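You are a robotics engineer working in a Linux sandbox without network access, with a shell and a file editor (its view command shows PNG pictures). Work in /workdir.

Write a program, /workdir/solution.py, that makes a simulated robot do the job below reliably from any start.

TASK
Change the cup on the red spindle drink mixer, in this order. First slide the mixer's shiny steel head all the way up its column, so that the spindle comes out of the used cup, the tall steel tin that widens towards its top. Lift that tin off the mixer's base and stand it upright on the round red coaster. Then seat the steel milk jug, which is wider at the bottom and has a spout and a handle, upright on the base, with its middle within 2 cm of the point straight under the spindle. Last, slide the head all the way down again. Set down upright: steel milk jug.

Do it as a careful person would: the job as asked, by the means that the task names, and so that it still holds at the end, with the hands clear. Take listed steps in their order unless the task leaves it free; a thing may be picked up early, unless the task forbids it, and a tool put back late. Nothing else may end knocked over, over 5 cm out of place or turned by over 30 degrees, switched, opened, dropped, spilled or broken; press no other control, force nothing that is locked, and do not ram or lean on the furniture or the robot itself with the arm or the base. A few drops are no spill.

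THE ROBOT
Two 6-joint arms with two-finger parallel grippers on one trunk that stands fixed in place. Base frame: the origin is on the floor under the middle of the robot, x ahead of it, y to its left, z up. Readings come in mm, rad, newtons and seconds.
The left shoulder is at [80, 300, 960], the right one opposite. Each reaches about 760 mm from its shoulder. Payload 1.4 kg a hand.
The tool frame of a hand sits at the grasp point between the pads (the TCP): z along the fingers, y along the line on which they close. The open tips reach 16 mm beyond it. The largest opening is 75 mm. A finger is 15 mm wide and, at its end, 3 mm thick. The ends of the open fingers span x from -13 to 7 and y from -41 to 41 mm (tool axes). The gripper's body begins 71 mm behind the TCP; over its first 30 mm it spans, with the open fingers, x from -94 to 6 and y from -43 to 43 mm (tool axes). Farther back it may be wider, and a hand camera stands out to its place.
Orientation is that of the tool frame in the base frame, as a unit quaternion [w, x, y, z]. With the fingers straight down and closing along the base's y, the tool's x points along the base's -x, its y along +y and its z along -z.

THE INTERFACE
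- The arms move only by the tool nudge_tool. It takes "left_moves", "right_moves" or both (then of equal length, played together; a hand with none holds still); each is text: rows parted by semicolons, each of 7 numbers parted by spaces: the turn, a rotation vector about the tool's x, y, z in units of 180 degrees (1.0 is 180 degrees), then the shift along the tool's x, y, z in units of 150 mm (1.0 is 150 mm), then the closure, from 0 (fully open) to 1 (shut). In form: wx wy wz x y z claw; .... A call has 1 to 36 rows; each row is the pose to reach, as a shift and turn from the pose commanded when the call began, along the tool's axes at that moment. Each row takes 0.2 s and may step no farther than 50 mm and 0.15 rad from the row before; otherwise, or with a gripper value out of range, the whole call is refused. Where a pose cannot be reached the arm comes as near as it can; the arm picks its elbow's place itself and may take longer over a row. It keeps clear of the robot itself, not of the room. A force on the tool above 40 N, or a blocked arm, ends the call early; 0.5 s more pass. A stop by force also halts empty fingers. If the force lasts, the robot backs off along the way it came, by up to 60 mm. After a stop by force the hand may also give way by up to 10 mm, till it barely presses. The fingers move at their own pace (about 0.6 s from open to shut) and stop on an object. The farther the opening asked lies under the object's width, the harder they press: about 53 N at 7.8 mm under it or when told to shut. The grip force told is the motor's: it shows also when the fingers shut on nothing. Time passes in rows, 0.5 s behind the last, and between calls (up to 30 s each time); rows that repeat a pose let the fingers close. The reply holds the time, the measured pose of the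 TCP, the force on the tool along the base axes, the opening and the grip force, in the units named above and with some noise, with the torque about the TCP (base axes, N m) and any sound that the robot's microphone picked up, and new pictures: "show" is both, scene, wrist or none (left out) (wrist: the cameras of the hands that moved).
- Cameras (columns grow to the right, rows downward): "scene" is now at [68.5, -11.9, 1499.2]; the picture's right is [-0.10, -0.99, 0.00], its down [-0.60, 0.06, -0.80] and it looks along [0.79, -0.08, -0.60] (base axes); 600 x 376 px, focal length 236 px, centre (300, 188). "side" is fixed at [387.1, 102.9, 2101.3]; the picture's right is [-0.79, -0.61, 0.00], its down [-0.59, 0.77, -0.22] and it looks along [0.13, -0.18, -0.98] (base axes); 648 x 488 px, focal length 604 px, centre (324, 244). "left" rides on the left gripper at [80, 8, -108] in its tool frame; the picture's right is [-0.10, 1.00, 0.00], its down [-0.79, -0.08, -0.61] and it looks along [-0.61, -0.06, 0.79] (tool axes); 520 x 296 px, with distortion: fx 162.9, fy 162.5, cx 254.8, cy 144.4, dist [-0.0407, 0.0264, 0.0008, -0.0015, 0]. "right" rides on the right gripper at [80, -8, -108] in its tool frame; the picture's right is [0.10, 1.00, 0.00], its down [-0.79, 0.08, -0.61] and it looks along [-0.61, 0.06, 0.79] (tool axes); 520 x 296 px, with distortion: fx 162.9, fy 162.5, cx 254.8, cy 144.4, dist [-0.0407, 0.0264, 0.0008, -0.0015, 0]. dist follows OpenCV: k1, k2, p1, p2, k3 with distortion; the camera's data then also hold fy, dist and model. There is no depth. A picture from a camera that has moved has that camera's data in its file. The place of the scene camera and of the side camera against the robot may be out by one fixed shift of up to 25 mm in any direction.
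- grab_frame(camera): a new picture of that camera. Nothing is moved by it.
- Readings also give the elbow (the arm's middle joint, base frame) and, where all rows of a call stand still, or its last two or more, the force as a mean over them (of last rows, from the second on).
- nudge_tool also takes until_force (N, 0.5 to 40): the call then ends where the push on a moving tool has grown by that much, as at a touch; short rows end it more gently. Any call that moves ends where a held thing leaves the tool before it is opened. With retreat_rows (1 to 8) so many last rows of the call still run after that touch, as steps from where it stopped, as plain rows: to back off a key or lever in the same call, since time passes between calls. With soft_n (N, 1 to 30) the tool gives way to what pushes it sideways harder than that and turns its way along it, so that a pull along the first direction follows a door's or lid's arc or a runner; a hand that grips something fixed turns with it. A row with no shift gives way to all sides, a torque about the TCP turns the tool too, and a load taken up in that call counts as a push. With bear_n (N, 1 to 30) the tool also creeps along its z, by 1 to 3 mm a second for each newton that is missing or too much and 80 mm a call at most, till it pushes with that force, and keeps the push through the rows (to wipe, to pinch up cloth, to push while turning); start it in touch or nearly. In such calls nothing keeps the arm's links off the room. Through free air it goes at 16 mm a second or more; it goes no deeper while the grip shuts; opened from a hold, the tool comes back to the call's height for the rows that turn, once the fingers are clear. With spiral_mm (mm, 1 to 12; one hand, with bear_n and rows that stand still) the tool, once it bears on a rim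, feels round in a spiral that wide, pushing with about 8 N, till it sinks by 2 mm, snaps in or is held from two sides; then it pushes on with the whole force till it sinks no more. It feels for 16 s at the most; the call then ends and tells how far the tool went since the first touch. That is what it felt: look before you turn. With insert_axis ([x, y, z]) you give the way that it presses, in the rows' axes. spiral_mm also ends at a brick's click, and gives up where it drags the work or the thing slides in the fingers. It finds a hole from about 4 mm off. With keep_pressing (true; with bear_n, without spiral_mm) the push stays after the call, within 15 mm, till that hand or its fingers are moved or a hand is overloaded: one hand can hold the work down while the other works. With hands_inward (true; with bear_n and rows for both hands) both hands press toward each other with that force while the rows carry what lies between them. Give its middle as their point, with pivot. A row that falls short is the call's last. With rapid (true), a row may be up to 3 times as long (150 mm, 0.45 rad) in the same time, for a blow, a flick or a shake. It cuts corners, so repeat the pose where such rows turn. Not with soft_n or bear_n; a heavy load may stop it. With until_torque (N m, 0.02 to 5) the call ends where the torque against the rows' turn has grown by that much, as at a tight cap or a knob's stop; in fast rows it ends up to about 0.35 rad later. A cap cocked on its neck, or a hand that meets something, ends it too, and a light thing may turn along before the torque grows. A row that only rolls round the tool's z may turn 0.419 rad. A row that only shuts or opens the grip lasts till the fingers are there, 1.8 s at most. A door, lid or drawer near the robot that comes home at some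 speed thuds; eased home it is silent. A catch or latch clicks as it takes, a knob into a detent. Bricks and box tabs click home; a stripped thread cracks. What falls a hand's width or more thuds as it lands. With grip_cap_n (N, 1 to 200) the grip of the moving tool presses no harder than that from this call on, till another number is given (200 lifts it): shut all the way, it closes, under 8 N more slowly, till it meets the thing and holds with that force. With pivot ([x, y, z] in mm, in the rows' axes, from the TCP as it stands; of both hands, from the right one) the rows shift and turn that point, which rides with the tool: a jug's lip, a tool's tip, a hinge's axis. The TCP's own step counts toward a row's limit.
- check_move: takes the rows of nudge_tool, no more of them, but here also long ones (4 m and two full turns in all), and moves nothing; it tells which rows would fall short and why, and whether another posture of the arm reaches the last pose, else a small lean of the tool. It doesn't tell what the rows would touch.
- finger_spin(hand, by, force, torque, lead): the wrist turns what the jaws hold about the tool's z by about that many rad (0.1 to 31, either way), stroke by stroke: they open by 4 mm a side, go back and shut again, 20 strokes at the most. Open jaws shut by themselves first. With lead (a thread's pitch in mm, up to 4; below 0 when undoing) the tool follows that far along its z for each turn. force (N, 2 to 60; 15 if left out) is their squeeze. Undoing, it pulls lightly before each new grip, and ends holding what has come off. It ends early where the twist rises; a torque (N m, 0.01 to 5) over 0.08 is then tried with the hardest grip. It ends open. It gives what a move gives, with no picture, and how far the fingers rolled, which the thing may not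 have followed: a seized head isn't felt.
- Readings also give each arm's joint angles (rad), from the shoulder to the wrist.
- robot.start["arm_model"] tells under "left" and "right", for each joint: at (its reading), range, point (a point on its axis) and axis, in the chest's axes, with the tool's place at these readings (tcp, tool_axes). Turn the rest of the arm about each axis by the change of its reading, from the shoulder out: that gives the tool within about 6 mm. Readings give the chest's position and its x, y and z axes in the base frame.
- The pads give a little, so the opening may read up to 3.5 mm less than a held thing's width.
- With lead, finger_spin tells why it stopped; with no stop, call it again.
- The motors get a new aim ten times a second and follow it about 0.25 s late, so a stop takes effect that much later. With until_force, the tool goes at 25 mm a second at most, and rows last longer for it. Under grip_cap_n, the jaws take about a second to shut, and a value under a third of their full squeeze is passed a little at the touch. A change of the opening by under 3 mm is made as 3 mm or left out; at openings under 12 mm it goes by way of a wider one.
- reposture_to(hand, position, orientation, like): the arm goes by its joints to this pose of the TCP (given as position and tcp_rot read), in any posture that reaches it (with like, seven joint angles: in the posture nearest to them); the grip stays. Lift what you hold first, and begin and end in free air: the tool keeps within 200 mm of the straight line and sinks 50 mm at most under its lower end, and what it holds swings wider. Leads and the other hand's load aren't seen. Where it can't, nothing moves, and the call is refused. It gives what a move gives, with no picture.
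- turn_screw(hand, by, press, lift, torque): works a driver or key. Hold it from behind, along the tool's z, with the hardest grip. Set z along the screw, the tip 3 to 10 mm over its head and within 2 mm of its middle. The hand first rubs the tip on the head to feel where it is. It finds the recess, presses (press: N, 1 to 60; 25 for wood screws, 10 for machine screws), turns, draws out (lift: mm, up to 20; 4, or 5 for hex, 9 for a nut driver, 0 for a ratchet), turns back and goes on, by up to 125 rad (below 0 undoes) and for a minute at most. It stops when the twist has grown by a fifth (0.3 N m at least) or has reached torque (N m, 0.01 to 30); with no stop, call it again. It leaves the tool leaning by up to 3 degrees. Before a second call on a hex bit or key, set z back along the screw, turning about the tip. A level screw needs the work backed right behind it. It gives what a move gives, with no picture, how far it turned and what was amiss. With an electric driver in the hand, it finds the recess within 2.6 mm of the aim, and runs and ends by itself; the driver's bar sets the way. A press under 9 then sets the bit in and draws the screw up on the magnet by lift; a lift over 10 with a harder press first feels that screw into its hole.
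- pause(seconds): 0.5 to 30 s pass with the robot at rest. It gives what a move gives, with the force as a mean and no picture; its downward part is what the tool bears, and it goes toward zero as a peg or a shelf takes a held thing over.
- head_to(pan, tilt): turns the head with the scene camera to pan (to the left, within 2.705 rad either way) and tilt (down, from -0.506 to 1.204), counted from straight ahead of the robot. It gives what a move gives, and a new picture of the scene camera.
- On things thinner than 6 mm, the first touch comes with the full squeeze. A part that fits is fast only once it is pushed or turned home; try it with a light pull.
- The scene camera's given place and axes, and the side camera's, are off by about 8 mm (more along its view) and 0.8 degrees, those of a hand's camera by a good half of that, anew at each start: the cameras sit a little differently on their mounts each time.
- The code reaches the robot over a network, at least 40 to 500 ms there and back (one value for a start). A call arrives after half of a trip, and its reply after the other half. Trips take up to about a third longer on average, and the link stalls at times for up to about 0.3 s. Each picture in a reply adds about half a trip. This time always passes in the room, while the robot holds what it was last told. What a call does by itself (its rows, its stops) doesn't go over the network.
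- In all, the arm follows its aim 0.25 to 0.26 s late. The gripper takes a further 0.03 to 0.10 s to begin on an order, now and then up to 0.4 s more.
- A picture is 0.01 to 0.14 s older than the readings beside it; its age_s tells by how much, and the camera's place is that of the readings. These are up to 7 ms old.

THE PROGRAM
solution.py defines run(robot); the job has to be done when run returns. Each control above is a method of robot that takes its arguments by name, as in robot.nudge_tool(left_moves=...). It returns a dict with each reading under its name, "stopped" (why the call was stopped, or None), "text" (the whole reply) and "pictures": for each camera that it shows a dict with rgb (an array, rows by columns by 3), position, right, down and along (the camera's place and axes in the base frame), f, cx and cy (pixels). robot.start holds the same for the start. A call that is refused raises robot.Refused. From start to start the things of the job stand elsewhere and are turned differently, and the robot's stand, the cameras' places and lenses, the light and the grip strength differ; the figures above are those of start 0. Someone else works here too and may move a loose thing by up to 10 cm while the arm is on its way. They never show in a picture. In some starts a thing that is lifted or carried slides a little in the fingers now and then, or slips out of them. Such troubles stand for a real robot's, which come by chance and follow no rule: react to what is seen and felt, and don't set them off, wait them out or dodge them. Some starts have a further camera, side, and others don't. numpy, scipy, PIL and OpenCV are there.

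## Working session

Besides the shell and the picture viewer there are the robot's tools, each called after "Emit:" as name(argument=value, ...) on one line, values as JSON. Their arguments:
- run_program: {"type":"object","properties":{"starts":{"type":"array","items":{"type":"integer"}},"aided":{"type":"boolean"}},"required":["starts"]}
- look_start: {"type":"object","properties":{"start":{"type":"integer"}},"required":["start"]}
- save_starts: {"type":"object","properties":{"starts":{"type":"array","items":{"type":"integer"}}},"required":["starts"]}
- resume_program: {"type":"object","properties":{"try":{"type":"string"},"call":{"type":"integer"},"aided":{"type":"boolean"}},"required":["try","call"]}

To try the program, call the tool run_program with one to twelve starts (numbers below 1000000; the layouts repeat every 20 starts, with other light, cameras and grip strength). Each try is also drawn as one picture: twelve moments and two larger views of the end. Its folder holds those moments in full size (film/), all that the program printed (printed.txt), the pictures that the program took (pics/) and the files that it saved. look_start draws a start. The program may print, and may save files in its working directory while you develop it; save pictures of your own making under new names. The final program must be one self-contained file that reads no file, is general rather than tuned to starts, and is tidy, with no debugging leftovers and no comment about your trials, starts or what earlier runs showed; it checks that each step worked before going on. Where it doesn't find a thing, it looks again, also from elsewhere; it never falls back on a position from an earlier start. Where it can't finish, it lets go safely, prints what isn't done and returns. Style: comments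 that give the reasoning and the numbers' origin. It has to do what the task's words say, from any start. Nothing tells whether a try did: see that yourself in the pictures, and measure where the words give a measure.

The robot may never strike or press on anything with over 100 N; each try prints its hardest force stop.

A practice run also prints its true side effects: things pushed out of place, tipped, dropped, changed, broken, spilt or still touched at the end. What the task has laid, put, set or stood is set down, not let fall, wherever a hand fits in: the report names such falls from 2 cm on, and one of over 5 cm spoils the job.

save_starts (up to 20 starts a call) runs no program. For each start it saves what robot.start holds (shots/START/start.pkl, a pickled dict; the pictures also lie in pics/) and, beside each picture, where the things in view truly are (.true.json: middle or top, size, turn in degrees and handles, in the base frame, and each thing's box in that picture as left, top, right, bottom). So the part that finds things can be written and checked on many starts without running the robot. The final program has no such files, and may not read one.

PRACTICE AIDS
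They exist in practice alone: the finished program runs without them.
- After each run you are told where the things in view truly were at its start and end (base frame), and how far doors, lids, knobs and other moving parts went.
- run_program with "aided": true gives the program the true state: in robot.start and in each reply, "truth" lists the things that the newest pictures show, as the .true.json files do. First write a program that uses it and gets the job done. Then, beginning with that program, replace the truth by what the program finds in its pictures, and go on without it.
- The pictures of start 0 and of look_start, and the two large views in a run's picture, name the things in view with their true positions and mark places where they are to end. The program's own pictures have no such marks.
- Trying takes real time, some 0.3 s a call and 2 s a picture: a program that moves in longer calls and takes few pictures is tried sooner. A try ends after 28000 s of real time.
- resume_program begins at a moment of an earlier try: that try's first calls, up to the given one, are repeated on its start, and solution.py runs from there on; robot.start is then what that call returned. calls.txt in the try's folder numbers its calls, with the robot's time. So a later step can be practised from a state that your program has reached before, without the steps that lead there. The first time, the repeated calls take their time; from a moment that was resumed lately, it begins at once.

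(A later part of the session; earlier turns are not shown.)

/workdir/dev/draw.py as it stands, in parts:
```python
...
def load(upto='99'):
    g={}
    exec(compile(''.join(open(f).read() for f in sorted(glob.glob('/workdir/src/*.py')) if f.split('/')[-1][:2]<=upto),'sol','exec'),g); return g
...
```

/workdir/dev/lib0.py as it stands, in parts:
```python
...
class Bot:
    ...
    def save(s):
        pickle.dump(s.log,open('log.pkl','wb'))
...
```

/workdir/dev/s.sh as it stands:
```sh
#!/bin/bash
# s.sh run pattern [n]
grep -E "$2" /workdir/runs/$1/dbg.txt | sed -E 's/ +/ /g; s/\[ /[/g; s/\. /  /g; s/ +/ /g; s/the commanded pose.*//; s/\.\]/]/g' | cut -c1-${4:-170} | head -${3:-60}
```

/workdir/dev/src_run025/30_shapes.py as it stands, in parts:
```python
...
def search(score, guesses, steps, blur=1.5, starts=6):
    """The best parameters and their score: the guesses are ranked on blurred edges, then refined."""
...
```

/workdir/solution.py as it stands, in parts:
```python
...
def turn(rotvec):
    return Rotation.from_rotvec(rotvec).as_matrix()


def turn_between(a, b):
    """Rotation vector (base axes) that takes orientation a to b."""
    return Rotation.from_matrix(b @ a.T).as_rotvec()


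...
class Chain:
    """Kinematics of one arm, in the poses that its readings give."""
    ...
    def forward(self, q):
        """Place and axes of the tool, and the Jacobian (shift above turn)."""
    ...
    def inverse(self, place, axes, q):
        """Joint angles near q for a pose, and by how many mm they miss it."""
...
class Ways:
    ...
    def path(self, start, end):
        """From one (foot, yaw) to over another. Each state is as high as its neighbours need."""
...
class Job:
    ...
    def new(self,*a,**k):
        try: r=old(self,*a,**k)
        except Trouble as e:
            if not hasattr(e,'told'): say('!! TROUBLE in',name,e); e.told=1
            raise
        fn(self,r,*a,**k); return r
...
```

```bash
cd /workdir; dev/s.sh 026_start103 'PLAN|grip|check_hold|HANG|TROUBLE|SLID|MOVED|let_go|END|call' 70 200 | tail -22; echo; dev/s.sh 026_start204 'PLAN|grip|HANG|TROUBLE|SLID|MOVED|let_go|END|call|hover|WATCH' 70 200 | head -50
```

```text
381.1 146 check_hold foot [532.7 252.8 925.6] op 7.3 trim [-1.5 0.9 6.7] T[535 251 920] tilt 7 yaw 39.0
382.3 148 HANG [-2.3 -1.7 -1 0.4 -9.6 70.2] bend [7.1 3.5 -1.7] handle 60 T[535 251 920] tilt 7 yaw 39.0
387.3 150 check_hold foot [531.7 253.8 916.9] op 7.3 trim [-1.5 0.9 6.7] T[524 254 914] tilt 8 yaw 40.0
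388.5 151 check_hold foot [530.8 254.3 912.5] op 7.3 trim [-1.5 0.9 6.7] T[523 254 910] tilt 8 yaw 40.0
389.7 152 check_hold foot [532.2 253.5 910.5] op 7.3 trim [-1.5 0.9 6.7] T[524 254 908] tilt 8 yaw 40.0
390.9 153 check_hold foot [532.7 252.6 906.5] op 7.3 trim [-1.5 0.9 6.7] T[524 254 904] tilt 8 yaw 40.0
392.0 154 check_hold foot [532.8 252.8 903.9] op 7.3 trim [-1.5 0.9 6.7] T[524 254 901] tilt 8 yaw 40.0
393.2 155 check_hold foot [536.5 252.4 903.9] op 7.3 trim [-1.5 0.9 6.7] T[527 253 900] tilt 9 yaw 40.0
396.1 157 grip 28.0 28.1 0.2 T[534 241 905] tilt 0 yaw 22.0 T[646.5 -45.1 900 ] tilt 0 yaw 15.0
398.8 158 let_go foot [480 262.5 951.8] op 28.1 trim [0 0 0] T[533 241 905] tilt 0 yaw 20.0
406.2 163 PLAN jug right 0 20 20.0 None 10.0 spare 6 cost 775/776
418.4 165 PLAN jug right 0 20 30.0 None 10.0 spare 6 cost 780/781
451.4 182 grip 0 72.1 51.5 T[533 241 905] tilt 0 yaw 20.0 T[649.3 -45.3 900 ] tilt 0 yaw 12.0
456.5 185 check_hold foot [640.9 -49.7 924.1] op 72.1 trim [0.6 0.5 18.5] T[650.3 -45.3 923 ] tilt 0 yaw 12.0
456.5 186 HANG [1.8 -0.2 -1.4 0.7 -0.1 43 ] bend [1.5 -1.3 -0.4] handle 74 T[650.3 -45.3 923 ] tilt 0 yaw 12.0
465.8 188 check_hold foot [639.7 -133 942.7] op 72.1 trim [-3 -0.8 10.3] T[647.2 -130.8 945 ] tilt 2 yaw -8.0
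469.8 190 !! MOVED steel milk jug [-15 88 -60] yaw 5.0 tilt 94 L [-344.8 504.8 115.4] R [-9.4 -58.5 54.5]
469.8 190 !! call nudge_tool stopped in row 5 (right hand): the held thing left the tool; 
469.8 190 !! TROUBLE in bring the right arm was stopped: stopped in row 5 (right hand): the held thing left the tool; 
473.1 192 grip 75.0 75.1 0.1 T[533 241 905] tilt 0 yaw 20.0 T[632.1 -46.4 884 ] tilt 94 yaw 5.0
476.0 193 let_go foot [593.8 -198.7 1003 ] op 75.1 trim [0 0 0] T[632.1 -46.4 884 ] tilt 94 yaw 5.0
515.4 208 !! TROUBLE in follow no arm has a clear way for the jug

 26.9 12 grip 0 9.7 51.3 T[670 -190 920] tilt 0 yaw 0.0 T[515 86 900] tilt 0 yaw 0.0
 78.4 21 grip 45 44.6 0.0 T[670 -190 920] tilt 0 yaw 0.0 T[515 86 900] tilt 0 yaw 0.0
 80.6 22 SLID True 120 119.9
 95.3 29 PLAN jug left 0 20 -30.0 [635 -34 900] -20.0 spare 6 cost 672/2991
123.4 31 PLAN jug left 0 20 -20.0 [635 -34 900] -20.0 spare 6 cost 679/2999
137.4 35 hover foot [438.3 114.8 974.4] op 75.1 trim [0 0 0] T[515 86 900] tilt 0 yaw 0.0
149.7 43 grip 0 71.5 51.4 T[670 -190 920] tilt 0 yaw 0.0 T[517 83.1 900 ] tilt 0 yaw -4.0
152.7 46 HANG [0.9 -1 0 0.3 1.3 18.7] bend [2 3.4 1.2] handle -2 T[518 82.1 924 ] tilt 0 yaw -4.0
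160.6 47 !! MOVED steel milk jug [129 -113 -46] yaw 67.0 tilt 94 L [65.2 -69.1 91.3] R [-226.9 -448.7 137.9]
160.6 47 !! call nudge_tool stopped in row 13 (left hand): the held thing left the tool; 
160.6 47 !! TROUBLE in bring the left arm was stopped: stopped in row 13 (left hand): the held thing left the tool; 
163.7 49 grip 75.0 74.9 0.2 T[670 -190 920] tilt 0 yaw 0.0 T[656.7 -48.7 877 ] tilt 94 yaw 67.0
166.2 50 let_go foot [549.9 36.9 993.3] op 74.9 trim [0 0 0] T[656.7 -48.7 877 ] tilt 94 yaw 67.0
184.2 57 PLAN tin right -1 25 20.0 [530 -4 900] 30.0 spare 6 cost 955/2885
197.9 59 PLAN tin right -1 35 0.0 [530 -4 900] 30.0 spare 6 cost 895/2824
212.7 64 hover foot [618.7 -191.5 951.1] op 74.7 trim [-0.8 -0.6 -7.4] T[670 -190 920] tilt 0 yaw 0.0
219.4 68 grip 0 8.5 50.8 T[667 -191 919] tilt 2 yaw 6.0 T[656.7 -48.7 877 ] tilt 94 yaw 67.0
221.0 70 HANG [-2.2 -1.4 2 -0.5 -0.9 0 ] bend [1.7 2.8 0.9] handle -0 T[667 -193 929] tilt 1 yaw 6.0
241.9 81 HANG [-3.1 -2.6 1.4 0.2 -2.4 0 ] bend [1.2 3.4 1.2] handle 31 T[533 7 918] tilt 2 yaw 37.0
255.9 92 grip 28.0 28.3 0.1 T[541 2 900] tilt 0 yaw 35.0 T[656.7 -48.7 877 ] tilt 94 yaw 67.0
258.8 93 let_go foot [492.7 -22.8 956.1] op 28.3 trim [0 0 0] T[541 1 900] tilt 0 yaw 34.0
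278.9 104 PLAN tin left 1 45 -20.0 None 0.0 spare 6 cost 450/451
292.0 106 PLAN tin left 1 45 -20.0 None 0.0 spare 6 cost 440/440
308.8 112 hover foot [513 27.8 965.2] op 74.9 trim [0 0 0] T[541 1 900] tilt 0 yaw 34.0
317.3 118 grip 0 6.8 50.8 T[543 1 899] tilt 2 yaw 37.0 T[656.7 -48.7 877 ] tilt 94 yaw 67.0
319.1 120 HANG [-1.4 0.5 -2.7 -2.2 -1.1 49.8] bend [2.4 3.7 0.3] handle 30 T[544 1 926] tilt 2 yaw 37.0
339.1 132 HANG [0.4 -0.3 -1.8 -1.8 0 49.8] bend [2.2 3 0.7] handle 50 T[554 313 928] tilt 2 yaw 57.0
350.5 141 grip 28.0 27.7 0.1 T[548 313 905] tilt 0 yaw 56.0 T[656.7 -48.7 877 ] tilt 94 yaw 67.0
353.4 142 let_go foot [490.7 322 955.4] op 27.7 trim [0 0 0] T[548 313 905] tilt 0 yaw 56.0
368.6 151 PLAN jug right 0 20 -20.0 None 10.0 spare 6 cost 822/822
376.2 153 !! TROUBLE in align the right hand's camera doesn't show the jug where it stood
413.0 170 !! TROUBLE in follow no arm has a clear way for the jug
437.8 175 !! TROUBLE in follow no arm has a clear way for the jug
461.5 182 !! TROUBLE in follow no arm has a clear way for the jug
485.7 189 !! TROUBLE in follow no arm has a clear way for the jug
496.8 191 END tin [-1 -1] jug axis [-13.3 141.3] box [-7 156] worst 156.2 head 119.8 cpu 194
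```

```bash
cd /workdir; grep -n "weight" src/30_shapes.py; python3 - <<'E'
import pickle,numpy as np
np.set_printoptions(precision=1,suppress=True,linewidth=200)
for r,h,idx in (('026_start204','left',(43,44,45,46,47,48,49)),('026_start103','right',(185,188,189,190,191,192))):
    L=pickle.load(open(f'runs/{r}/log.pkl','rb'))
    for i in idx:
        x=L[i-1]; j=[t for t in x.get('truth') or [] if t['name']=='steel milk jug']
        print(r,i,x['control'],x.get('time_s'),x[h+'_position'],'cmd',x.get('command',[0])[0],x[h+'_opening'],x[h+'_gripper_force'],[l for l in x.get('text','').split('\n') if 'heard' in l or 'slid' in l],j and (j[0]['centre'],j[0]['tilt'],j[0]['yaw']))
E
cat runs/026_start204/printed.txt | tail -20; ls runs/026_start204 runs/026_start204/film
```

```text
12:        """Points, tangents and weights of the outline, for eyes (rows) in the thing's own axes."""
25:            points, tangents, weights = self.outline(np.einsum("nij,nj->ni", back, view.eye - place))
27:            scores.append(((match - 0.1 * seen) * weights).sum(-1) / 100)
32:    """One outline from parts, each (points, tangents, the part's weight in all)."""
35:    weights = [np.broadcast_to(w / p.shape[1], p.shape[:2]) for p, (_, _, w) in zip(points, parts)]
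36:    return np.concatenate(points, 1), np.concatenate(tangents, 1), np.concatenate(weights, 1)
46:def flanks(eye, low, high, weight):
51:    return [(radius * out + z * UP, out * slope + UP, weight / 2)
55:def wire(corners, weight, count=16):
60:    return corners[at.astype(int)] + steps * (at % 1)[:, None], unit(steps), weight
64:    """The two sides of a round bar along a line (points, tangents, weight)."""
65:    points, tangents, weight = line
67:    return [(points + aside, tangents, weight / 2), (points - aside, tangents, weight / 2)]
73:    def __init__(self, name, foot, rim, height, weight):
75:        self.foot, self.rim, self.height, self.weight = foot, rim, height, weight
88:    def parts(self, eye, flank_weight=40):
93:        return [(self.lip(around), self.lip(around + 1) - self.lip(around - 1), 100 - 1.5 * flank_weight),
94:                (self.foot * heading(foot), heading(foot + 90), flank_weight / 2),
95:                *flanks(eye, (self.foot, 0), (self.rim, self.height), flank_weight)]
026_start204 43 nudge_tool 149.7 [513.0, 80.6, 1014.8] cmd [ 515.4   79.3 1014.7] 71.5 51.4 [] ([533.0, 82.0, 955.0], 0, -4.0)
026_start204 44 nudge_tool 151.7 [515.3, 79.7, 1030.0] cmd [ 520.3   76.9 1060.3] 71.5 50.9 [] ([534.0, 81.0, 968.0], 1, -4.0)
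026_start204 45 nudge_tool 152.7 [513.9, 80.7, 1041.5] cmd [ 517.8   79.  1069.8] 71.5 51.2 [] ([534.0, 81.0, 980.0], 0, -4.0)
026_start204 46 grab 152.7 [513.9, 80.7, 1041.5] cmd 0 71.5 51.2 [] ([534.0, 81.0, 980.0], 0, -4.0)
026_start204 47 nudge_tool 160.6 [599.2, 11.9, 1071.3] cmd [ 599.2   11.9 1071.3] 0.0 39.2 [] ([663.0, -32.0, 934.0], 94, 67.0)
026_start204 48 nudge_tool 161.6 [599.2, 12.0, 1071.5] cmd [ 599.2   11.9 1071.3] 0.0 38.8 [] ([662.0, -35.0, 935.0], 94, 67.0)
026_start204 49 nudge_tool 163.7 [599.4, 12.3, 1071.5] cmd [ 599.2   11.9 1071.3] 74.9 0.2 [] ([663.0, -34.0, 935.0], 94, 67.0)
026_start103 185 nudge_tool 456.5 [656.7, -44.9, 1016.4] cmd [ 661.4  -41.8 1059.6] 72.1 51.9 [] ([666.0, -42.0, 979.0], 0, 12.0)
026_start103 188 nudge_tool 465.8 [652.0, -133.3, 1038.2] cmd [ 654.7 -134.6 1068.8] 72.1 51.1 [] ([663.0, -133.0, 1002.0], 2, -8.0)
026_start103 189 head_to 467.0 [652.0, -133.4, 1038.2] cmd 0 72.1 51.8 [] ([663.0, -133.0, 1002.0], 2, -8.0)
026_start103 190 nudge_tool 469.8 [653.6, -191.5, 1056.5] cmd [ 653.6 -191.5 1056.5] 0.0 37.2 [] ([648.0, -45.0, 942.0], 94, 5.0)
026_start103 191 nudge_tool 471.0 [653.5, -191.0, 1056.2] cmd [ 653.6 -191.5 1056.5] 0.0 37.0 [] ([648.0, -45.0, 942.0], 94, 5.0)
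026_start103 192 nudge_tool 473.1 [653.5, -191.1, 1056.2] cmd [ 653.6 -191.5 1056.5] 75.1 0.1 [] ([648.0, -45.0, 942.0], 94, 5.0)
Trouble: the left arm was stopped: stopped in row 13 (left hand): the held thing left the tool; the commanded pose is now the measured one.
Trouble: the right hand's camera doesn't show the jug where it stood.
Trouble: no arm has a clear way for the jug.
Trouble: no arm has a clear way for the jug.
Trouble: no arm has a clear way for the jug.
Trouble: no arm has a clear way for the jug.
Not done: seat the jug under the spindle; slide the head down.
runs/026_start204:
calls.txt
dbg.txt
ev.pkl
film
film.png
log.pkl
pics
printed.txt
solution.py

runs/026_start204/film:
00_0s.png
01_36s.png
02_82s.png
03_171s.png
04_221s.png
05_259s.png
06_325s.png
07_362s.png
08_413s.png
09_450s.png
10_475s.png
11_497s.png
```

```bash
cd /workdir; python3 -c "import mujoco" 2>&1 | tail -1; grep -n "^TIN\|^JUG\|Vessel(\|super().__init__" src/30_shapes.py; cat > dev/sl2.py <<'E'
import pickle,sys,glob,re,numpy as np
np.set_printoptions(precision=0,suppress=True,linewidth=200)
for d in sorted(glob.glob('runs/*_start*')):
    if int(d[5:8])<int(sys.argv[1]): continue
    try: L=pickle.load(open(d+'/log.pkl','rb'))
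    except Exception: continue
    for k in range(2,len(L)-1):
        a,b=L[k-1],L[k]
        for h in ('left','right'):
            if h+'_opening' not in a or h+'_opening' not in b or b.get('control')=='grab': continue
            def near(r):
                j=[t for t in r.get('truth') or [] if t['name'] in('steel milk jug','mixing tin') and np.linalg.norm(np.subtract(t['centre'],r[h+'_position']))<110]
                return sorted(j,key=lambda t:np.linalg.norm(np.subtract(t['centre'],r[h+'_position'])))[:1]
            j=near(a)
            if not j or a[h+'_gripper_force']<25 or a[h+'_opening']<1: continue
            lost=b[h+'_opening']<1 or (b[h+'_gripper_force']<20 and abs(b[h+'_opening']-a[h+'_opening'])<12 and b[h+'_opening']<74)
            if not lost: continue
            j=j[0]; c=L[min(k+2,len(L)-1)]
            e=[t for t in c.get('truth') or [] if t['name']==j['name']]
            e=e[0] if e else dict(centre=[0,0,0],tilt=-1)
            m=re.search(r'row (\d+)',b.get('stopped') or '')
            print(d[5:],k+1,h[0],j['name'][-3:],'from',np.array(j['centre'][:2]),'footz',j['foot_top_z'][0],'t%d'%j['tilt'],'op %.1f'%a[h+'_opening'],'hand moved',np.subtract(b[h+'_position'],a[h+'_position']),'row',m and m.group(1),'op %.1f F %.0f'%(b[h+'_opening'],b[h+'_gripper_force']),'-> moved',np.subtract(e['centre'],j['centre']),'TILT',e['tilt'])
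E
python3 dev/sl2.py 10 | cut -c1-200 | head -60
```

```text
70:class Vessel(Shape):
74:        super().__init__(name)
109:        super().__init__(name, **sizes)
110:        self.body = Vessel(name, **sizes)  # to search with while its yaw is unknown
014_start40 154 r jug from [542.  70.] footz 900.0 t1 op 5.3 hand moved [ 5.  3. 32.] row 7 op 0.0 F 40 -> moved [ 7. -7. -1.] TILT 0
015_start40 315 r jug from [593.  82.] footz 905.0 t23 op 5.3 hand moved [-41. -61.  12.] row 8 op 0.0 F 37 -> moved [-42. -77. -28.] TILT 0
015_start49 96 r jug from [576. -37.] footz 901.0 t2 op 9.0 hand moved [ 8.  3. 39.] row 3 op 0.0 F 34 -> moved [17.  1. -3.] TILT 0
015_start49 325 r jug from [597. -34.] footz 899.0 t5 op 6.8 hand moved [ 5.  3. 18.] row None op 9.3 F 1 -> moved [-17. -61.  -6.] TILT 0
015_start57 114 r jug from [672.  14.] footz 899.0 t4 op 10.0 hand moved [-2. -6. 11.] row None op 8.6 F 0 -> moved [ 2. -5.  8.] TILT 8
015_start57 167 r jug from [632. -25.] footz 907.0 t7 op 5.8 hand moved [ 5.  4. 12.] row 2 op 0.0 F 40 -> moved [  0.  -2. -12.] TILT 0
016_start66 162 r jug from [564.   7.] footz 905.0 t3 op 5.5 hand moved [ 5.  3. 30.] row 2 op 0.0 F 43 -> moved [ 10. -13.  -9.] TILT 0
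016_start68 46 r tin from [ 578. -128.] footz 938.0 t2 op 6.0 hand moved [-48.  60.   0.] row 10 op 0.0 F 45 -> moved [-37.  16. -40.] TILT 0
016_start68 116 l tin from [640. 298.] footz 904.0 t2 op 6.4 hand moved [ 4.  4. 33.] row 6 op 0.0 F 46 -> moved [   5. -142.  -35.] TILT 85
016_start71 47 r tin from [ 641. -157.] footz 947.0 t2 op 3.2 hand moved [ 2. 23. 99.] row 7 op 0.0 F 40 -> moved [-12.  36. -50.] TILT 0
017_start49 127 r tin from [ 547. -287.] footz 899.0 t2 op 5.9 hand moved [ 2.  1. 15.] row None op 5.9 F 20 -> moved [-4.  5. 23.] TILT 6
017_start57 182 r tin from [ 495. -242.] footz 907.0 t3 op 7.8 hand moved [ 4.  1. 20.] row 2 op 0.0 F 39 -> moved [ 12.   4. -10.] TILT 0
017_start57 280 r tin from [ 498. -240.] footz 900.0 t1 op 10.0 hand moved [-2. -0.  7.] row None op 8.4 F 17 -> moved [ 6. -4. 21.] TILT 4
017_start68 280 r tin from [ 564. -195.] footz 911.0 t0 op 2.0 hand moved [-4. -0.  9.] row 2 op 0.0 F 45 -> moved [  3. -29. -11.] TILT 0
017_start69 170 r tin from [ 541. -285.] footz 896.0 t7 op 8.1 hand moved [-4.  3.  5.] row None op 6.5 F 19 -> moved [ 7. -8. 11.] TILT 9
017_start69 303 r tin from [ 540. -300.] footz 898.0 t7 op 9.7 hand moved [-6.  3.  9.] row None op 8.4 F 20 -> moved [ 7. 10. 21.] TILT 11
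019_start85 128 r jug from [610. 100.] footz 910.0 t5 op 6.4 hand moved [  8. -81.  25.] row 8 op 0.0 F 37 -> moved [ 17. -69. -17.] TILT 0
019_start85 193 r jug from [ 681. -219.] footz 931.0 t1 op 6.8 hand moved [-9. -0. 20.] row 7 op 0.0 F 40 -> moved [-16.  -7. -12.] TILT 0
019_start92 45 r tin from [ 633. -191.] footz 917.0 t6 op 1.9 hand moved [-86.  20.   7.] row 11 op 0.0 F 45 -> moved [-198.    1. -952.] TILT 84
019_start95 124 r jug from [625.  65.] footz 905.0 t7 op 6.6 hand moved [  4. -83.  25.] row 8 op 0.0 F 39 -> moved [  2. -63. -13.] TILT 0
020_start97 88 r jug from [608. -30.] footz 912.0 t5 op 6.6 hand moved [  7. -63.  42.] row 7 op 0.0 F 39 -> moved [ 16. -40.  -7.] TILT 16
021_start87 19 r jug from [621. 102.] footz 900.0 t0 op 70.2 hand moved [ 2.  2. 25.] row 8 op 0.0 F 41 -> moved [-5. -2.  0.] TILT 0
021_start87 61 r jug from [626.  99.] footz 900.0 t0 op 70.9 hand moved [ 3.  3. 48.] row 8 op 0.0 F 45 -> moved [-4. -2.  0.] TILT 0
023_start85 123 r jug from [605.   8.] footz 909.0 t0 op 70.4 hand moved [ 36. -31.  40.] row 5 op 0.0 F 36 -> moved [ 14. -15.  -9.] TILT 0
026_start103 190 r jug from [ 663. -133.] footz 945.0 t2 op 72.1 hand moved [  2. -58.  18.] row 5 op 0.0 F 37 -> moved [-15.  88. -60.] TILT 94
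026_start118 93 r tin from [ 715. -242.] footz 930.0 t1 op 8.2 hand moved [-94.  -1.  16.] row 10 op 0.0 F 41 -> moved [-140.   69.  -60.] TILT 85
026_start204 47 l jug from [534.  81.] footz 924.0 t0 op 71.5 hand moved [ 85. -69.  30.] row 13 op 0.0 F 39 -> moved [ 129. -115.  -45.] TILT 94
026_start211 71 r jug from [708. -69.] footz 922.0 t2 op 72.4 hand moved [5. 2. 8.] row 2 op 0.0 F 40 -> moved [ 10.   5. -25.] TILT 0
026_start214 114 r tin from [ 643. -194.] footz 933.0 t4 op 3.8 hand moved [-40.  16.  13.] row 7 op 0.0 F 39 -> moved [-34. -93. -66.] TILT 85
026_start221 59 l jug from [586.  59.] footz 909.0 t1 op 71.8 hand moved [ 4.  0. 36.] row 3 op 0.0 F 38 -> moved [ -2.  -2. -10.] TILT 0
```

```bash
cd /workdir; dev/s.sh 026_start85 'PLAN|grip|TROUBLE|SLID|MOVED|END|call|WATCH|SURVEY' 70 230 | cut -c1-230 | head -48
```

```text
 9.2 5 SURVEY frame [-1.4 7.4 0 ] yaw -0.5 lift 0 tin [672.5 -183.5] e[3.9 -0.9] jug [586 107.5] e[0.4 -0.9] coaster [541.5 283 ] e[1.9 -2.4] jugyaw 6
 30.4 13 grip 0 9.6 50.8 T[670 -190 920] tilt 0 yaw 0.0 T[587 101 900] tilt 0 yaw 0.0
 74.9 21 grip 45 44.8 0.0 T[670 -190 920] tilt 0 yaw 0.0 T[587 101 900] tilt 0 yaw 0.0
 77.3 22 SLID True 120 119.9
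 84.3 25 SURVEY frame [-1.4 7.4 0 ] yaw -0.5 lift 120 tin [669.8 -183.2] e[1.1 -0.6] jug [586 107.5] e[0.4 -0.9] coaster [541.5 283 ] e[1.9 -2.4] jugyaw 6
 93.2 29 PLAN jug right 0 20 20.0 [638.6 12.4 900 ] 30.0 spare 6 cost 169/2495
122.5 31 PLAN jug left 0 20 -20.0 [638.6 -2.6 900 ] -20.0 spare 6 cost 171/2517
139.9 34 SURVEY frame [-1.4 7.4 0 ] yaw -0.5 lift 120 tin [669.8 -183.2] e[1.1 -0.6] jug [586 107.5] e[0.4 -0.9] coaster [541.5 283 ] e[1.9 -2.4] jugyaw -6
139.9 34 PLAN jug left 0 20 -20.0 [638.6 -2.6 900 ] -10.0 spare 6 cost 153/2524
164.9 36 PLAN jug right 0 20 20.0 [638.6 12.4 900 ] 30.0 spare 6 cost 169/2495
183.3 39 SURVEY frame [-1.4 7.4 0 ] yaw -0.5 lift 120 tin [669.8 -183.2] e[1.1 -0.6] jug [586 107.5] e[0.4 -0.9] coaster [541.5 283 ] e[1.9 -2.4] jugyaw 6
183.3 39 PLAN jug right 0 20 20.0 [638.6 12.4 900 ] 30.0 spare 6 cost 169/2495
217.2 41 PLAN jug left 0 20 -20.0 [638.6 -2.6 900 ] -20.0 spare 6 cost 171/2517
235.9 44 SURVEY frame [-1.4 7.4 0 ] yaw -0.5 lift 120 tin [669.8 -183.2] e[1.1 -0.6] jug [586 107.5] e[0.4 -0.9] coaster [541.5 283 ] e[1.9 -2.4] jugyaw -6
235.9 44 PLAN jug left 0 20 -20.0 [638.6 -2.6 900 ] -10.0 spare 6 cost 153/2524
267.8 46 PLAN jug left 0 20 -20.0 [638.6 -2.6 900 ] -20.0 spare 6 cost 171/2517
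298.8 58 grip 0 72.0 51.0 T[670 -190 920] tilt 0 yaw 0.0 T[588 100.3 900 ] tilt 0 yaw -1.0
333.2 76 grip 75.0 75.2 0.0 T[670 -190 920] tilt 0 yaw 0.0 T[643 -10.7 900 ] tilt 0 yaw -1.0
345.2 82 SURVEY frame [-1.4 7.4 0 ] yaw -0.5 lift 120 tin [669.8 -183.2] e[1.1 -0.6] jug [642.7 -5.6] e[1.1 -2.3] coaster [541.5 283 ] e[1.9 -2.4] jugyaw -5
345.2 82 PLAN tin right -1 25 20.0 [518.6 -17.6 900 ] 30.0 spare 6 cost 1044/2996
358.7 84 PLAN tin right -1 35 0.0 [518.6 -17.6 900 ] 30.0 spare 6 cost 992/2943
378.5 92 grip 0 7.6 51.0 T[667 -192 919] tilt 2 yaw 6.0 T[643 -10.7 900 ] tilt 0 yaw -1.0
412.0 112 grip 28.0 28.4 0.0 T[522 -25 899] tilt 1 yaw 30.0 T[643 -10.7 900 ] tilt 0 yaw -1.0
422.9 118 SURVEY frame [-1.4 7.4 0 ] yaw -0.5 lift 120 tin [524.7 -17.9] e[2.1 -0.3] jug [642.7 -5.6] e[1.1 -2.3] coaster [541.5 283 ] e[1.9 -2.4] jugyaw -5
422.9 118 PLAN tin left 1 45 -30.0 None 0.0 spare 6 cost 451/451
432.7 120 PLAN tin left 1 45 -20.0 None 0.0 spare 6 cost 467/467
455.6 130 grip 0 6.8 51.2 T[526 -26 900] tilt 0 yaw 28.0 T[643 -10.7 900 ] tilt 0 yaw -1.0
473.6 138 !! MOVED cork coaster [-1 76 0] yaw 47.0 tilt 0 L [1.6 42.9 142.8] R [-235.6 -671.6 215.2]
474.9 139 !! WATCH saw a move tin [545.2 285.9] T[540 276 899] tilt 1 yaw 37.0 jug [642.7 -5.6] T[643 -10.7 900 ] tilt 0 yaw -1.0 coaster [540.5 358.5] T[540 354 905] tilt 0 yaw 47.0
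478.4 140 !! MOVED cork coaster [-3 76 0] yaw 48.0 tilt 0 L [1.1 41.5 144.6] R [-234.6 -747.5 215.1]
479.7 141 !! WATCH saw a move tin [542.5 360.1] T[539 351 899] tilt 1 yaw 38.0 jug [642.7 -5.6] T[643 -10.7 900 ] tilt 0 yaw -1.0 coaster [538.5 434 ] T[537 430 905] tilt 0 yaw 48.0
483.2 142 !! MOVED cork coaster [-1 80 0] yaw 45.0 tilt 0 L [0.7 42.6 146.8] R [-231.6 -823.5 215.1]
484.5 143 !! WATCH saw a move tin [537.6 437.1] T[535 430 899] tilt 2 yaw 38.0 jug [642.7 -5.6] T[643 -10.7 900 ] tilt 0 yaw -1.0 coaster [537 513.5] T[536 511 905] tilt 0 yaw 45.0
484.5 143 !! TROUBLE in bring an end of the way is out of reach
531.9 170 grip 28.0 28.0 0.2 T[529 -24 897] tilt 6 yaw 14.0 T[643 -10.7 900 ] tilt 0 yaw -1.0
534.9 171 !! MOVED mixing tin [-6 -5 -3] yaw 15.0 tilt 0 L [-16.7 58.4 117 ] R [-223.8 -369.4 148.9]
540.9 174 SURVEY frame [-1.4 7.4 0 ] yaw -0.5 lift 120 tin [526.5 -21.5] e[4.9 0.1] jug [642.7 -5.6] e[1.1 -2.3] coaster [537 513.5] e[2.4 -6.9] jugyaw -5
540.9 174 PLAN tin left 1 35 -30.0 None 20.0 spare 6 cost 646/647
554.8 176 PLAN tin left 1 45 -20.0 None 20.0 spare 6 cost 587/588
583.8 189 grip 0 5.6 50.5 T[525 -28 900] tilt 0 yaw 15.0 T[643 -10.7 900 ] tilt 0 yaw -1.0
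585.8 191 !! TROUBLE in bring an end of the way is out of reach
602.4 202 grip 28.0 28.4 0.2 T[526 -27 900] tilt 0 yaw 15.0 T[643 -10.7 900 ] tilt 0 yaw -1.0
611.6 206 SURVEY frame [-1.4 7.4 0 ] yaw -0.5 lift 120 tin [528.8 -21.5] e[4.2 -1.9] jug [642.7 -5.6] e[1.1 -2.3] coaster [537 513.5] e[2.4 -6.9] jugyaw -5
611.6 206 PLAN tin left 1 45 -10.0 None 20.0 spare 6 cost 622/622
625.0 208 PLAN tin left 1 35 -30.0 None 20.0 spare 6 cost 646/647
654.7 220 grip 0 9.2 51.2 T[525 -26 900] tilt 2 yaw 12.0 T[643 -10.7 900 ] tilt 0 yaw -1.0
657.8 223 !! TROUBLE in bring an end of the way is out of reach
675.4 235 grip 28.0 28.0 0.1 T[535 -32 900] tilt 0 yaw 13.0 T[643 -10.7 900 ] tilt 0 yaw -1.0
```

```bash
cd /workdir; cat src/50_bench.py; sed -n 68,175p src/30_shapes.py
```

```text
COUNTER = 900.0  # the bench's frame has the counter here; each camera is shifted to agree
MIXER, HEAD, COASTER, FINGERS = Mixer("mixer"), Head("mixer's head"), Coaster("coaster"), Fingers("fingers")
TIN = Vessel("tin", foot=30, rim=43, height=130, weight=1.3)
JUG = Jug("jug", foot=43.5, rim=34, height=110, weight=2.0)
GOALS = {TIN: COASTER, JUG: MIXER}
BASE_HEIGHT = -Mixer.BASE[2][0]


class Relief:
    """How high things stand over the counter, on a grid of 5 mm."""

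    ORIGIN, CELL, SIZE = np.array([100.0, -700.0]), 5.0, (200, 280)

    def __init__(self, edge, ends):
        self.edge, self.ends = edge, ends
        self.top = np.zeros(self.SIZE, np.float32)
        self.points = grid(*map(range, self.SIZE)).reshape(*self.SIZE, 2) * self.CELL + self.ORIGIN
        self._grown = {}

    def near(self, place, radius):
        return flat(self.points - place[:2]) <= radius

    def box(self, place, yaw, xs, ys):
        x, y = np.moveaxis((self.points - place[:2]) @ spin(yaw)[:2, :2], -1, 0)
        return (x >= xs[0]) & (x <= xs[1]) & (y >= ys[0]) & (y <= ys[1])

    def add(self, cells, height):
        self.top = np.maximum(self.top, np.float32(height) * cells)

    def highest(self, places, radius):
        """The greatest height within a radius of each place."""
        n = max(int(round(radius / self.CELL)), 0)
        if n not in self._grown:
            self._grown[n] = cv2.dilate(self.top, cv2.getStructuringElement(cv2.MORPH_ELLIPSE, (2 * n + 1,) * 2))
        cells = np.clip(np.round((places[:, :2] - self.ORIGIN) / self.CELL), 0, np.subtract(self.SIZE, 1))
        return self._grown[n][tuple(cells.astype(int).T)]

    def on_counter(self, places, margin):
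        x, y, _ = places.T
        return (x > self.edge + margin) & (y > self.ends[0] + margin) & (y < self.ends[1] - margin)


class Bench:
    """Where the things of the job are, and how to find them in a picture."""

    SEARCHED = grid(np.arange(390, 900, 6), span(540, 6), [COUNTER])  # all that the arms can reach
    # A thing in plain view scores 0.3 to 0.5, the best of the clutter about 0.2, a given empty place under 0.1.
    CLEAR, LIKELY, FAINT = 0.26, 0.18, 0.12
    TURNS = np.arange(0, 360, 6)

    def __init__(self):
        self.place, self.yaw = {}, dict.fromkeys((MIXER, HEAD, COASTER, TIN, JUG), 0.0)
        self.edge = None
        self.doubt = 3
        self.belief = np.zeros(len(self.TURNS))  # for each turn of the jug from its noted yaw

    def head_lift(self):
        return round(self.place[HEAD][2] - self.place[MIXER][2])

    def set_lift(self, lift):
        """Pictures tell the head's lift within 10 mm; near an end of its travel it is taken to be there."""
        end = 0.0 if lift < Head.TRAVEL / 2 else Head.TRAVEL
        self.place[HEAD] = self.place[MIXER] + (end if abs(lift - end) < 15 else lift) * UP

    def at_goal(self, vessel):
        """The tin has to stand wholly on the coaster. The jug may be 20 mm off, less the camera's doubt.

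        The jug has two middles, its body's and that with the handle: both count.
        """
        off = self.place[vessel] - self.place[GOALS[vessel]]
        if vessel is TIN:
            return flat(off) < Coaster.RADIUS - TIN.foot
        return max(flat(off), flat(off + Jug.MIDDLE * heading(self.yaw[JUG]))) < 20 - self.doubt

    def supposing(self, vessel, place, turned=0):
        """A copy, to plan with, in which a vessel stands elsewhere."""
        other = copy.copy(self)
        other.place, other.yaw = {**self.place, vessel: place}, {**self.yaw, vessel: self.yaw[vessel] + turned}
        return other

    def from_seat(self, places):
        return (places - self.place[MIXER]) @ spin(self.yaw[MIXER])

    def over_base(self, places):
        x, y, _ = np.moveaxis(self.from_seat(places), -1, 0)
        return (x > Mixer.BASE[0][0]) & (x < Mixer.BASE[0][1]) & (np.abs(y) < Mixer.BASE[1][1])

    def grounded(self, thing, places):
        """The places at the height where the thing would rest there."""
        rise = np.where(self.over_base(places), BASE_HEIGHT, 0.0)
        if thing is COASTER:
            rise = rise + Coaster.THICK
        elif COASTER in self.place:
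            rise = rise + Coaster.THICK * (flat(places - self.place[COASTER]) < Coaster.RADIUS)
        return places * (1, 1, 0) + (COUNTER + rise[..., None]) * UP

    def hull(self, vessel):
        return self.place[vessel] + vessel.hull() @ spin(self.yaw[vessel]).T

    def without_vessels(self, view):
        """To look for the coaster in: the vessels mirror its red, and one may stand on it."""
        return view.without(*[self.hull(vessel) for vessel in (TIN, JUG) if vessel in self.place])

    def find_mixer(self, view):
        """Place, yaw and score of the mixer; its height is left free, as that shows the camera's own."""
        guesses = grid(np.arange(400, 950, 10), span(600, 10), [COUNTER + BASE_HEIGHT], span(60, 15))
        # Points on the base's corners and the column, which a vessel on the seat hides only in part.
        probes = np.array([(-55, -55, 0), (-55, 55, 0), (20, -65, 0), (20, 65, 0), (80, 0, 150), (80, 0, 200)])
        pixels = view.project(guesses[:, None, :3] + probes @ spin(guesses[:, 3]).swapaxes(1, 2))
        guesses = guesses[view.sample(view.redness(), pixels).mean(1) > 0.45]
        if not len(guesses):
            return None, 0.0, 0.0
        rough, _ = search(lambda x, blur: MIXER.fit(view, x[:, :3], spin(x[:, 3]), blur), guesses, (4, 4, 0, 2), 2)
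        axes = sight_axes(view, rough[:3] + 60 * UP)
        x, score = search(lambda x, blur: MIXER.fit(view, rough[:3] + x[:, :3] @ axes, spin(x[:, 3]), blur),
                          grid(span(64, 8), span(12, 4), span(12, 4), rough[3] + span(4, 4)), (4, 2, 2, 1), 1)
        return rough[:3] + x[:3] @ axes, x[3], score

    def find_edge(self, view):
        """The counter's front: the first long edge across the picture, coming from the mixer."""
        seat = self.place[MIXER]
        xs = seat[0] - np.arange(100, 400, 2)
        lines = grid(xs, seat[1] + np.arange(0, 600, 10), [COUNTER]).reshape(len(xs), -1, 3)
        match, _ = view.match(lines, heading(90.0))
        found = np.flatnonzero(match.mean(1) > 0.4)
        return xs[found[0]] if len(found) else xs[0]

    def find_lift(self, view):
        """How far up the head is, and the score of that."""
        seat, turned = self.place[MIXER], spin(self.yaw[MIXER])
        x, score = search(lambda x, blur: HEAD.fit(view, seat + x, turned, blur),
                          grid([0], span(3, 3), np.arange(-6, Head.TRAVEL + 9, 3)), (0, 1, 2), 1)
        return x[2], score

    def find(self, view, thing, around=None, radius=0):
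        """Place and score of a loose thing: within a radius of a place, or anywhere."""
        places = self.SEARCHED
        if around is not None:
            step = min(radius / 4, 5)
            places = around + grid(span(radius, step), span(radius, step), [0])
        x, y, _ = self.from_seat(places).T
        places = self.grounded(thing, places[(np.abs(y) > 100) | (x < (-100 if thing is COASTER else 45)) | (x > 160)])
        if thing is COASTER:
            view = self.without_vessels(view)
            red = view.sample(view.redness(), view.project(places[:, None] + 35 * heading(np.arange(0, 360, 30))))
            places = places[red.mean(1) > 0.15]
        else:
            other = TIN if thing is JUG else JUG
            if other in self.place:
                places = places[flat(places - self.place[other]) > TIN.foot + JUG.foot - 10]
        if not len(places):
            return None, 0.0
        shape = JUG.body if thing is JUG else thing
        place, score = search(lambda x, blur: shape.fit(view, x, np.eye(3), blur), places, (2, 2, 0))
        if thing is not JUG:
            return place, score
        x, score = search(lambda x, blur: JUG.fit(view, x[:, :3], spin(x[:, 3]), blur),
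                          np.r_[place, 0] + grid(span(3, 3), span(3, 3), [0], self.TURNS), (2, 2, 0, 4), 0.7)
        return x[:3], score

    def see_handle(self, view, place):
        """Note which way the jug at this place is turned.

        From before it the body hides the handle, and the spout may pass for
        it. So earlier pictures count too, as much as two good ones (0.03 each)
        at most, and allowing for some 20 degrees that it has turned since.
        """
        x = grid(self.yaw[JUG] + self.TURNS, span(2, 2), span(2, 2), [0])
        scores = JUG.fit(view, place + x[:, 1:], spin(x[:, 0]), 0.7).reshape(len(self.TURNS), -1).max(1)
        drift = 0.01 * (wrap(self.TURNS[:, None] - self.TURNS) / 20) ** 2
        belief = scores + np.maximum((self.belief - drift).max(1), -0.06)
        best = np.argmax(belief)
        self.yaw[JUG] = wrap(self.yaw[JUG] + self.TURNS[best])
        self.belief = np.roll(belief - belief[best], -best)

    def note(self, view, thing, place):
        self.place[thing] = place
        if thing is JUG:
            self.see_handle(view, place)

    def displacement(self, view, things, doubt):
        """How far from their places things show in a picture (one shift for all), and the score there.

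        Doubt is the spread to expect, in mm: along the line of sight, across it, and up.
        """
        first = things[0]
        axes = sight_axes(view, self.place[first] + (Head.BAR if first is HEAD else 60 * UP))
        if first is COASTER:
            view = self.without_vessels(view)

        def fit(x, blur):
            return sum(t.fit(view, self.place[t] + x @ axes, spin(self.yaw[t]), blur) for t in things)

        guesses = grid(*[span(2.5 * d, step) for d, step in zip(doubt, (8, 4, 4))])
        x, _ = search(lambda x, blur: fit(x, blur) - 0.01 * ((x / doubt) ** 2).sum(1), guesses, (3, 2, 2))
        return x @ axes, fit(x[None], 0)[0]

    def overhead(self):
        """Points up the raised spindle and head, and the radius at each: agitator, shaft, handle."""
        z = Head.TIP + np.arange(0, 250, 10)
        radii = np.select([z < Head.TIP + 25, z < Head.PROFILE[0][1]], [Head.AGITATOR, 4], 6 - Head.BAR[0])
        return self.place[MIXER] + (z[:, None] + Head.TRAVEL) * UP, radii

    def relief(self, without):
        # The counter is known to reach only as far to the sides as the job's things stand.
        ys = [place[1] for place in self.place.values()]
        relief = Relief(self.edge, (min(ys) - Mixer.BASE[1][1], max(ys) + Mixer.BASE[1][1]))
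        seat, yaw = self.place[MIXER], self.yaw[MIXER]
        # The back of the counter, from the column on, is where the bar's other things stand; some are
        # glass and hardly show. So all of it counts as a tumbler high, save where the job's things are.
        back = relief.box(seat, yaw, (70, 900), (-900, 900))
        back &= ~relief.box(seat, yaw, (0, Mixer.COLUMN[0][0]), Mixer.BASE[1])
        for place in self.place[COASTER], self.place[TIN], self.place[JUG] + 35 * heading(self.yaw[JUG]):
            back &= ~relief.near(place, 70)
        relief.add(back, 90)
        relief.add(relief.box(seat, yaw, *Mixer.BASE[:2]), BASE_HEIGHT)
        relief.add(relief.box(seat, yaw, *Mixer.COLUMN[:2]), 600)
        relief.add(relief.near(self.place[COASTER], Coaster.RADIUS), Coaster.THICK)
        for vessel in (TIN, JUG):
            if vessel is not without:
                cells = relief.near(self.place[vessel], vessel.reach)
                if vessel is JUG:
                    cells |= relief.box(self.place[JUG], self.yaw[JUG], (-45, Jug.HANDLE[:, 0].max()), (-14, 14))
                relief.add(cells, vessel.height + self.place[vessel][2] - COUNTER)
        return relief


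class Vessel(Shape):
    """An open cone; it is placed by the middle of its foot."""

    def __init__(self, name, foot, rim, height, weight):
        super().__init__(name)
        self.foot, self.rim, self.height, self.weight = foot, rim, height, weight
        self.reach = max(foot, rim)

    def radius(self, z):
        return self.foot + (self.rim - self.foot) * z / self.height

    def lip(self, around):
        return self.rim * heading(around) + self.height * UP

    def hull(self):
        around = np.arange(0, 360, 20)
        return np.vstack([self.lip(around), self.foot * heading(around)])

    def parts(self, eye, flank_weight=40):
        toward, half = facing(eye, self.radius(eye[:, 2:]))
        # From below the rim its far half is hidden; the near half then counts twice.
        around = toward + np.where(eye[:, 2:] > self.height, 180.0, half) * (np.arange(40) - 19.5) / 20
        foot = toward + half * np.linspace(-0.9, 0.9, 16)
        return [(self.lip(around), self.lip(around + 1) - self.lip(around - 1), 100 - 1.5 * flank_weight),
                (self.foot * heading(foot), heading(foot + 90), flank_weight / 2),
                *flanks(eye, (self.foot, 0), (self.rim, self.height), flank_weight)]

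    def outline(self, eye):
        return joined(eye, *self.parts(eye))


class Jug(Vessel):
    """Its handle, a bent strap, points along its own x; its spout the other way."""

    HANDLE = np.array([(37, 0, 97), (56, 0, 96), (71, 0, 84), (75, 0, 72), (67, 0, 47), (57, 0, 38), (43, 0, 29)])
    STRAP, SPOUT, SPOUT_ARC = 10.0, 10.0, 48.0
    MIDDLE = 16.0  # from the body's axis to the middle of the whole, handle included

    def __init__(self, name, **sizes):
        super().__init__(name, **sizes)
        self.body = Vessel(name, **sizes)  # to search with while its yaw is unknown

    def lip(self, around):
        out = self.rim + self.SPOUT * np.maximum(1 - np.abs(wrap(around - 180)) / self.SPOUT_ARC, 0) ** 2
        return out[..., None] * heading(around) + self.height * UP

    def outline(self, eye):
        points, tangents, _ = wire(self.HANDLE, 0)
        points = np.vstack([points + (0, self.STRAP, 0), points - (0, self.STRAP, 0)])
        # The handle counts only against the background: before the body, mirror images mimic it.
        sight = eye[:, None] - points
        along = -(points[:, :2] * sight[..., :2]).sum(-1) / flat(sight) ** 2
        low, high = ((z - points[:, 2]) / (sight[..., 2] + 1e-6) for z in (0, self.height))
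        nearest = points + np.clip(along, np.minimum(low, high), np.maximum(low, high))[..., None] * sight
        clear = flat(nearest) > self.radius(nearest[..., 2]) + 2
        # The flanks mirror the counter and often vanish against it, so they count for less.
        return joined(eye, *self.parts(eye, 28), (points, np.tile(tangents, (2, 1)), 25 * clear))


class Coaster(Shape):
    """Placed by the middle of its top. A light ring parts its red into a disc and a border."""

    red = True
    RADIUS, THICK = 50.0, 5.0
    RED_RADII = 38.5, 47.5

    def outline(self, eye):
        around = np.arange(0, 360, 10)
        return joined(eye, *[(r * heading(around), heading(around + 90), 50) for r in self.RED_RADII])


class Mixer(Shape):
    """The red base and column, placed by the seat: the base's top under the spindle."""

    red = True
    BASE = (-70, 138), (-79, 79), (-20, 0)
    COLUMN = (80, 132), (-32, 32), (-8, 237)
    ROUND = 8.5
    FRONT = 3

    def outline(self, eye):
        parts = []
        for box in (self.BASE, self.COLUMN):
            box = np.array(box) + (self.ROUND, -self.ROUND)
            for axis, i, j in grid(range(3), (0, 1), (0, 1)).astype(int):
                along, a, b = np.roll(np.eye(3), -axis, 0)
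                ends = box[axis][:, None] * along + (a @ box[:, i]) * a + (b @ box[:, j]) * b
                # The base's front is the one edge that tells the range well, so it counts thrice.
                front = (ends[:, 0] < 0).all() and axis == 1
                points, _, length = wire(ends, np.ptp(box[axis]) / 13 * (self.FRONT if front else 1), 8)
                # An edge is on the outline where the eye sees just one of its two faces.
                one, two = ((eye - points[0]) @ face > 0 for face in (a * (2 * i - 1), b * (2 * j - 1)))
                way = (one.astype(float) - two)[:, None, None] * (2 * i - 1) * (2 * j - 1) * along
                if way.any():
                    out = np.cross(way, eye[:, None] - points)
                    out /= np.linalg.norm(out, axis=-1, keepdims=True) + 1e-9
                    parts.append((points + self.ROUND * out, way, length * (one != two)[:, None]))
        return joined(eye, *parts)


class Head(Shape):
    """The mixer's steel head with its handle, placed by the seat plus its lift."""

    PROFILE = [(22, 240), (44, 262), (44, 342), (20, 365)]  # radius and height
    BAR = np.array([-70.0, 0.0, 300.0])
    BAR_HALF = 30
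```

```bash
cd /workdir; awk '$2>=126 && $2<=143' runs/026_start85/dbg.txt | grep -E 'grip|check_hold|HANG|align|hover' | sed -E 's/ +/ /g' | cut -c1-190; cat > dev/fr1.py <<'E'
import pickle,sys,glob,numpy as np
sys.path.insert(0,'/workdir')
from solution import *
np.set_printoptions(precision=1,suppress=True,linewidth=200)
out=[]
st=pickle.load(open('shots/0/start.pkl','rb'))
for d in sorted(glob.glob('runs/026_start*')+glob.glob('runs/023_start*')):
    try: L=pickle.load(open(d+'/log.pkl','rb'))
    except Exception: continue
    ch={h:Chain(st['arm_model'][h],np.array(st['chest position'])) for h in ('left','right')}
    last={}
    for k in range(1,len(L)):
        a,b=L[k-1],L[k]
        if b['control']!='nudge_tool' or 'command' not in b or b['stopped']: continue
        p,ax=b['command']
        h=min(('left','right'),key=lambda h:np.linalg.norm(p-b[h+'_position']))
        q=np.array(b[h+'_joint angles'])[Chain.JOINTS]; q0=np.array(a[h+'_joint angles'])[Chain.JOINTS]
        t,tool,J=ch[h].forward(q)
        w,*xyz=b[h+'_tcp_rot']; R=Rotation.from_quat([*xyz,w]).as_matrix()
        miss=np.r_[p-b[h+'_position'],turn_between(R,ax)]
        qc,m=ch[h].inverse(t+miss[:3],turn(miss[3:])@tool,q)
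        held=b[h+'_gripper_force']>25
        if m>1 or (held and b[h+'_position'][2]>1170): continue
        out.append((d[5:],k,h,held,b[h+'_opening'],q,q-q0,qc-q,qc-last.get(h,qc),J,np.array(b[h+'_position'])))
        last[h]=qc
pickle.dump(out,open('dev/fr.pkl','wb')); print(len(out))
E
python3 dev/fr1.py; cat > dev/fr2.py <<'E'
import pickle,numpy as np
from PIL import Image,ImageDraw
o=pickle.load(open('dev/fr.pkl','rb'))
im=Image.new('RGB',(1500,800),'white'); D=ImageDraw.Draw(im)
for j in range(6):
    cx,cy=250+500*(j%3),200+400*(j//3)
    D.line([cx-240,cy,cx+240,cy],'gray');D.line([cx,cy-190,cx,cy+190],'gray'); D.text((cx-240,cy-190),'joint %d'%j,'black')
    for s in (-40,-20,20,40): D.line([cx-240,cy-s*3.5,cx+240,cy-s*3.5],'#eee')
    for r in o:
        x=np.arcsinh(r[6][j]/0.01)*45; y=r[7][j]*3500
        if abs(y)<195: D.ellipse([cx+x-1,cy-y-1,cx+x+1,cy-y+1],fill='red' if r[3] else 'blue')
im.save('/tmp/fr.png')
E
python3 dev/fr2.py
```

```text
447.9 126 align left shift [9.4 9. 1. ] bend [ 2.2 -0.4 2.5] true shift [10.2 16.1 1. ] mount [-4.8 -1.2 4.8]
447.9 126 hover foot [492.2 -6.5 963.7] op 75.2 trim [0. 0. 0.] T[524. -25. 900.] tilt 0 yaw 26.0
455.6 130 grip 0 6.8 51.2 T[526. -26. 900.] tilt 0 yaw 28.0 T[643. -10.7 900. ] tilt 0 yaw -1.0
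457.6 131 check_hold foot [525.1 -25. 919.8] op 6.8 trim [ 1.7 -0.1 -7.2] T[526. -25. 920.] tilt 0 yaw 28.0
457.6 132 HANG [ 0.9 0.9 0. -0.2 -1.7 50.2] bend [2. 0. 2.7] handle 30 T[526. -25. 920.] tilt 0 yaw 28.0
462.8 134 check_hold foot [518.8 66.9 914.5] op 5.2 trim [-3. 3.7 -0.4] T[518. 63. 900.] tilt 1 yaw 28.0
468.7 136 check_hold foot [547.6 173.2 928. ] op 2.0 trim [-3. 3.7 -0.4] T[542. 173. 898.] tilt 4 yaw 37.0
473.6 138 check_hold foot [546.6 278.5 925.2] op 2.0 trim [-3. 3.7 -0.4] T[540. 276. 899.] tilt 1 yaw 37.0
478.4 140 check_hold foot [543.9 352.7 926.1] op 2.0 trim [-3. 3.7 -0.4] T[539. 351. 899.] tilt 1 yaw 38.0
483.2 142 check_hold foot [539. 429.8 927.4] op 2.0 trim [-3. 3.7 -0.4] T[535. 430. 899.] tilt 2 yaw 38.0
2820
```

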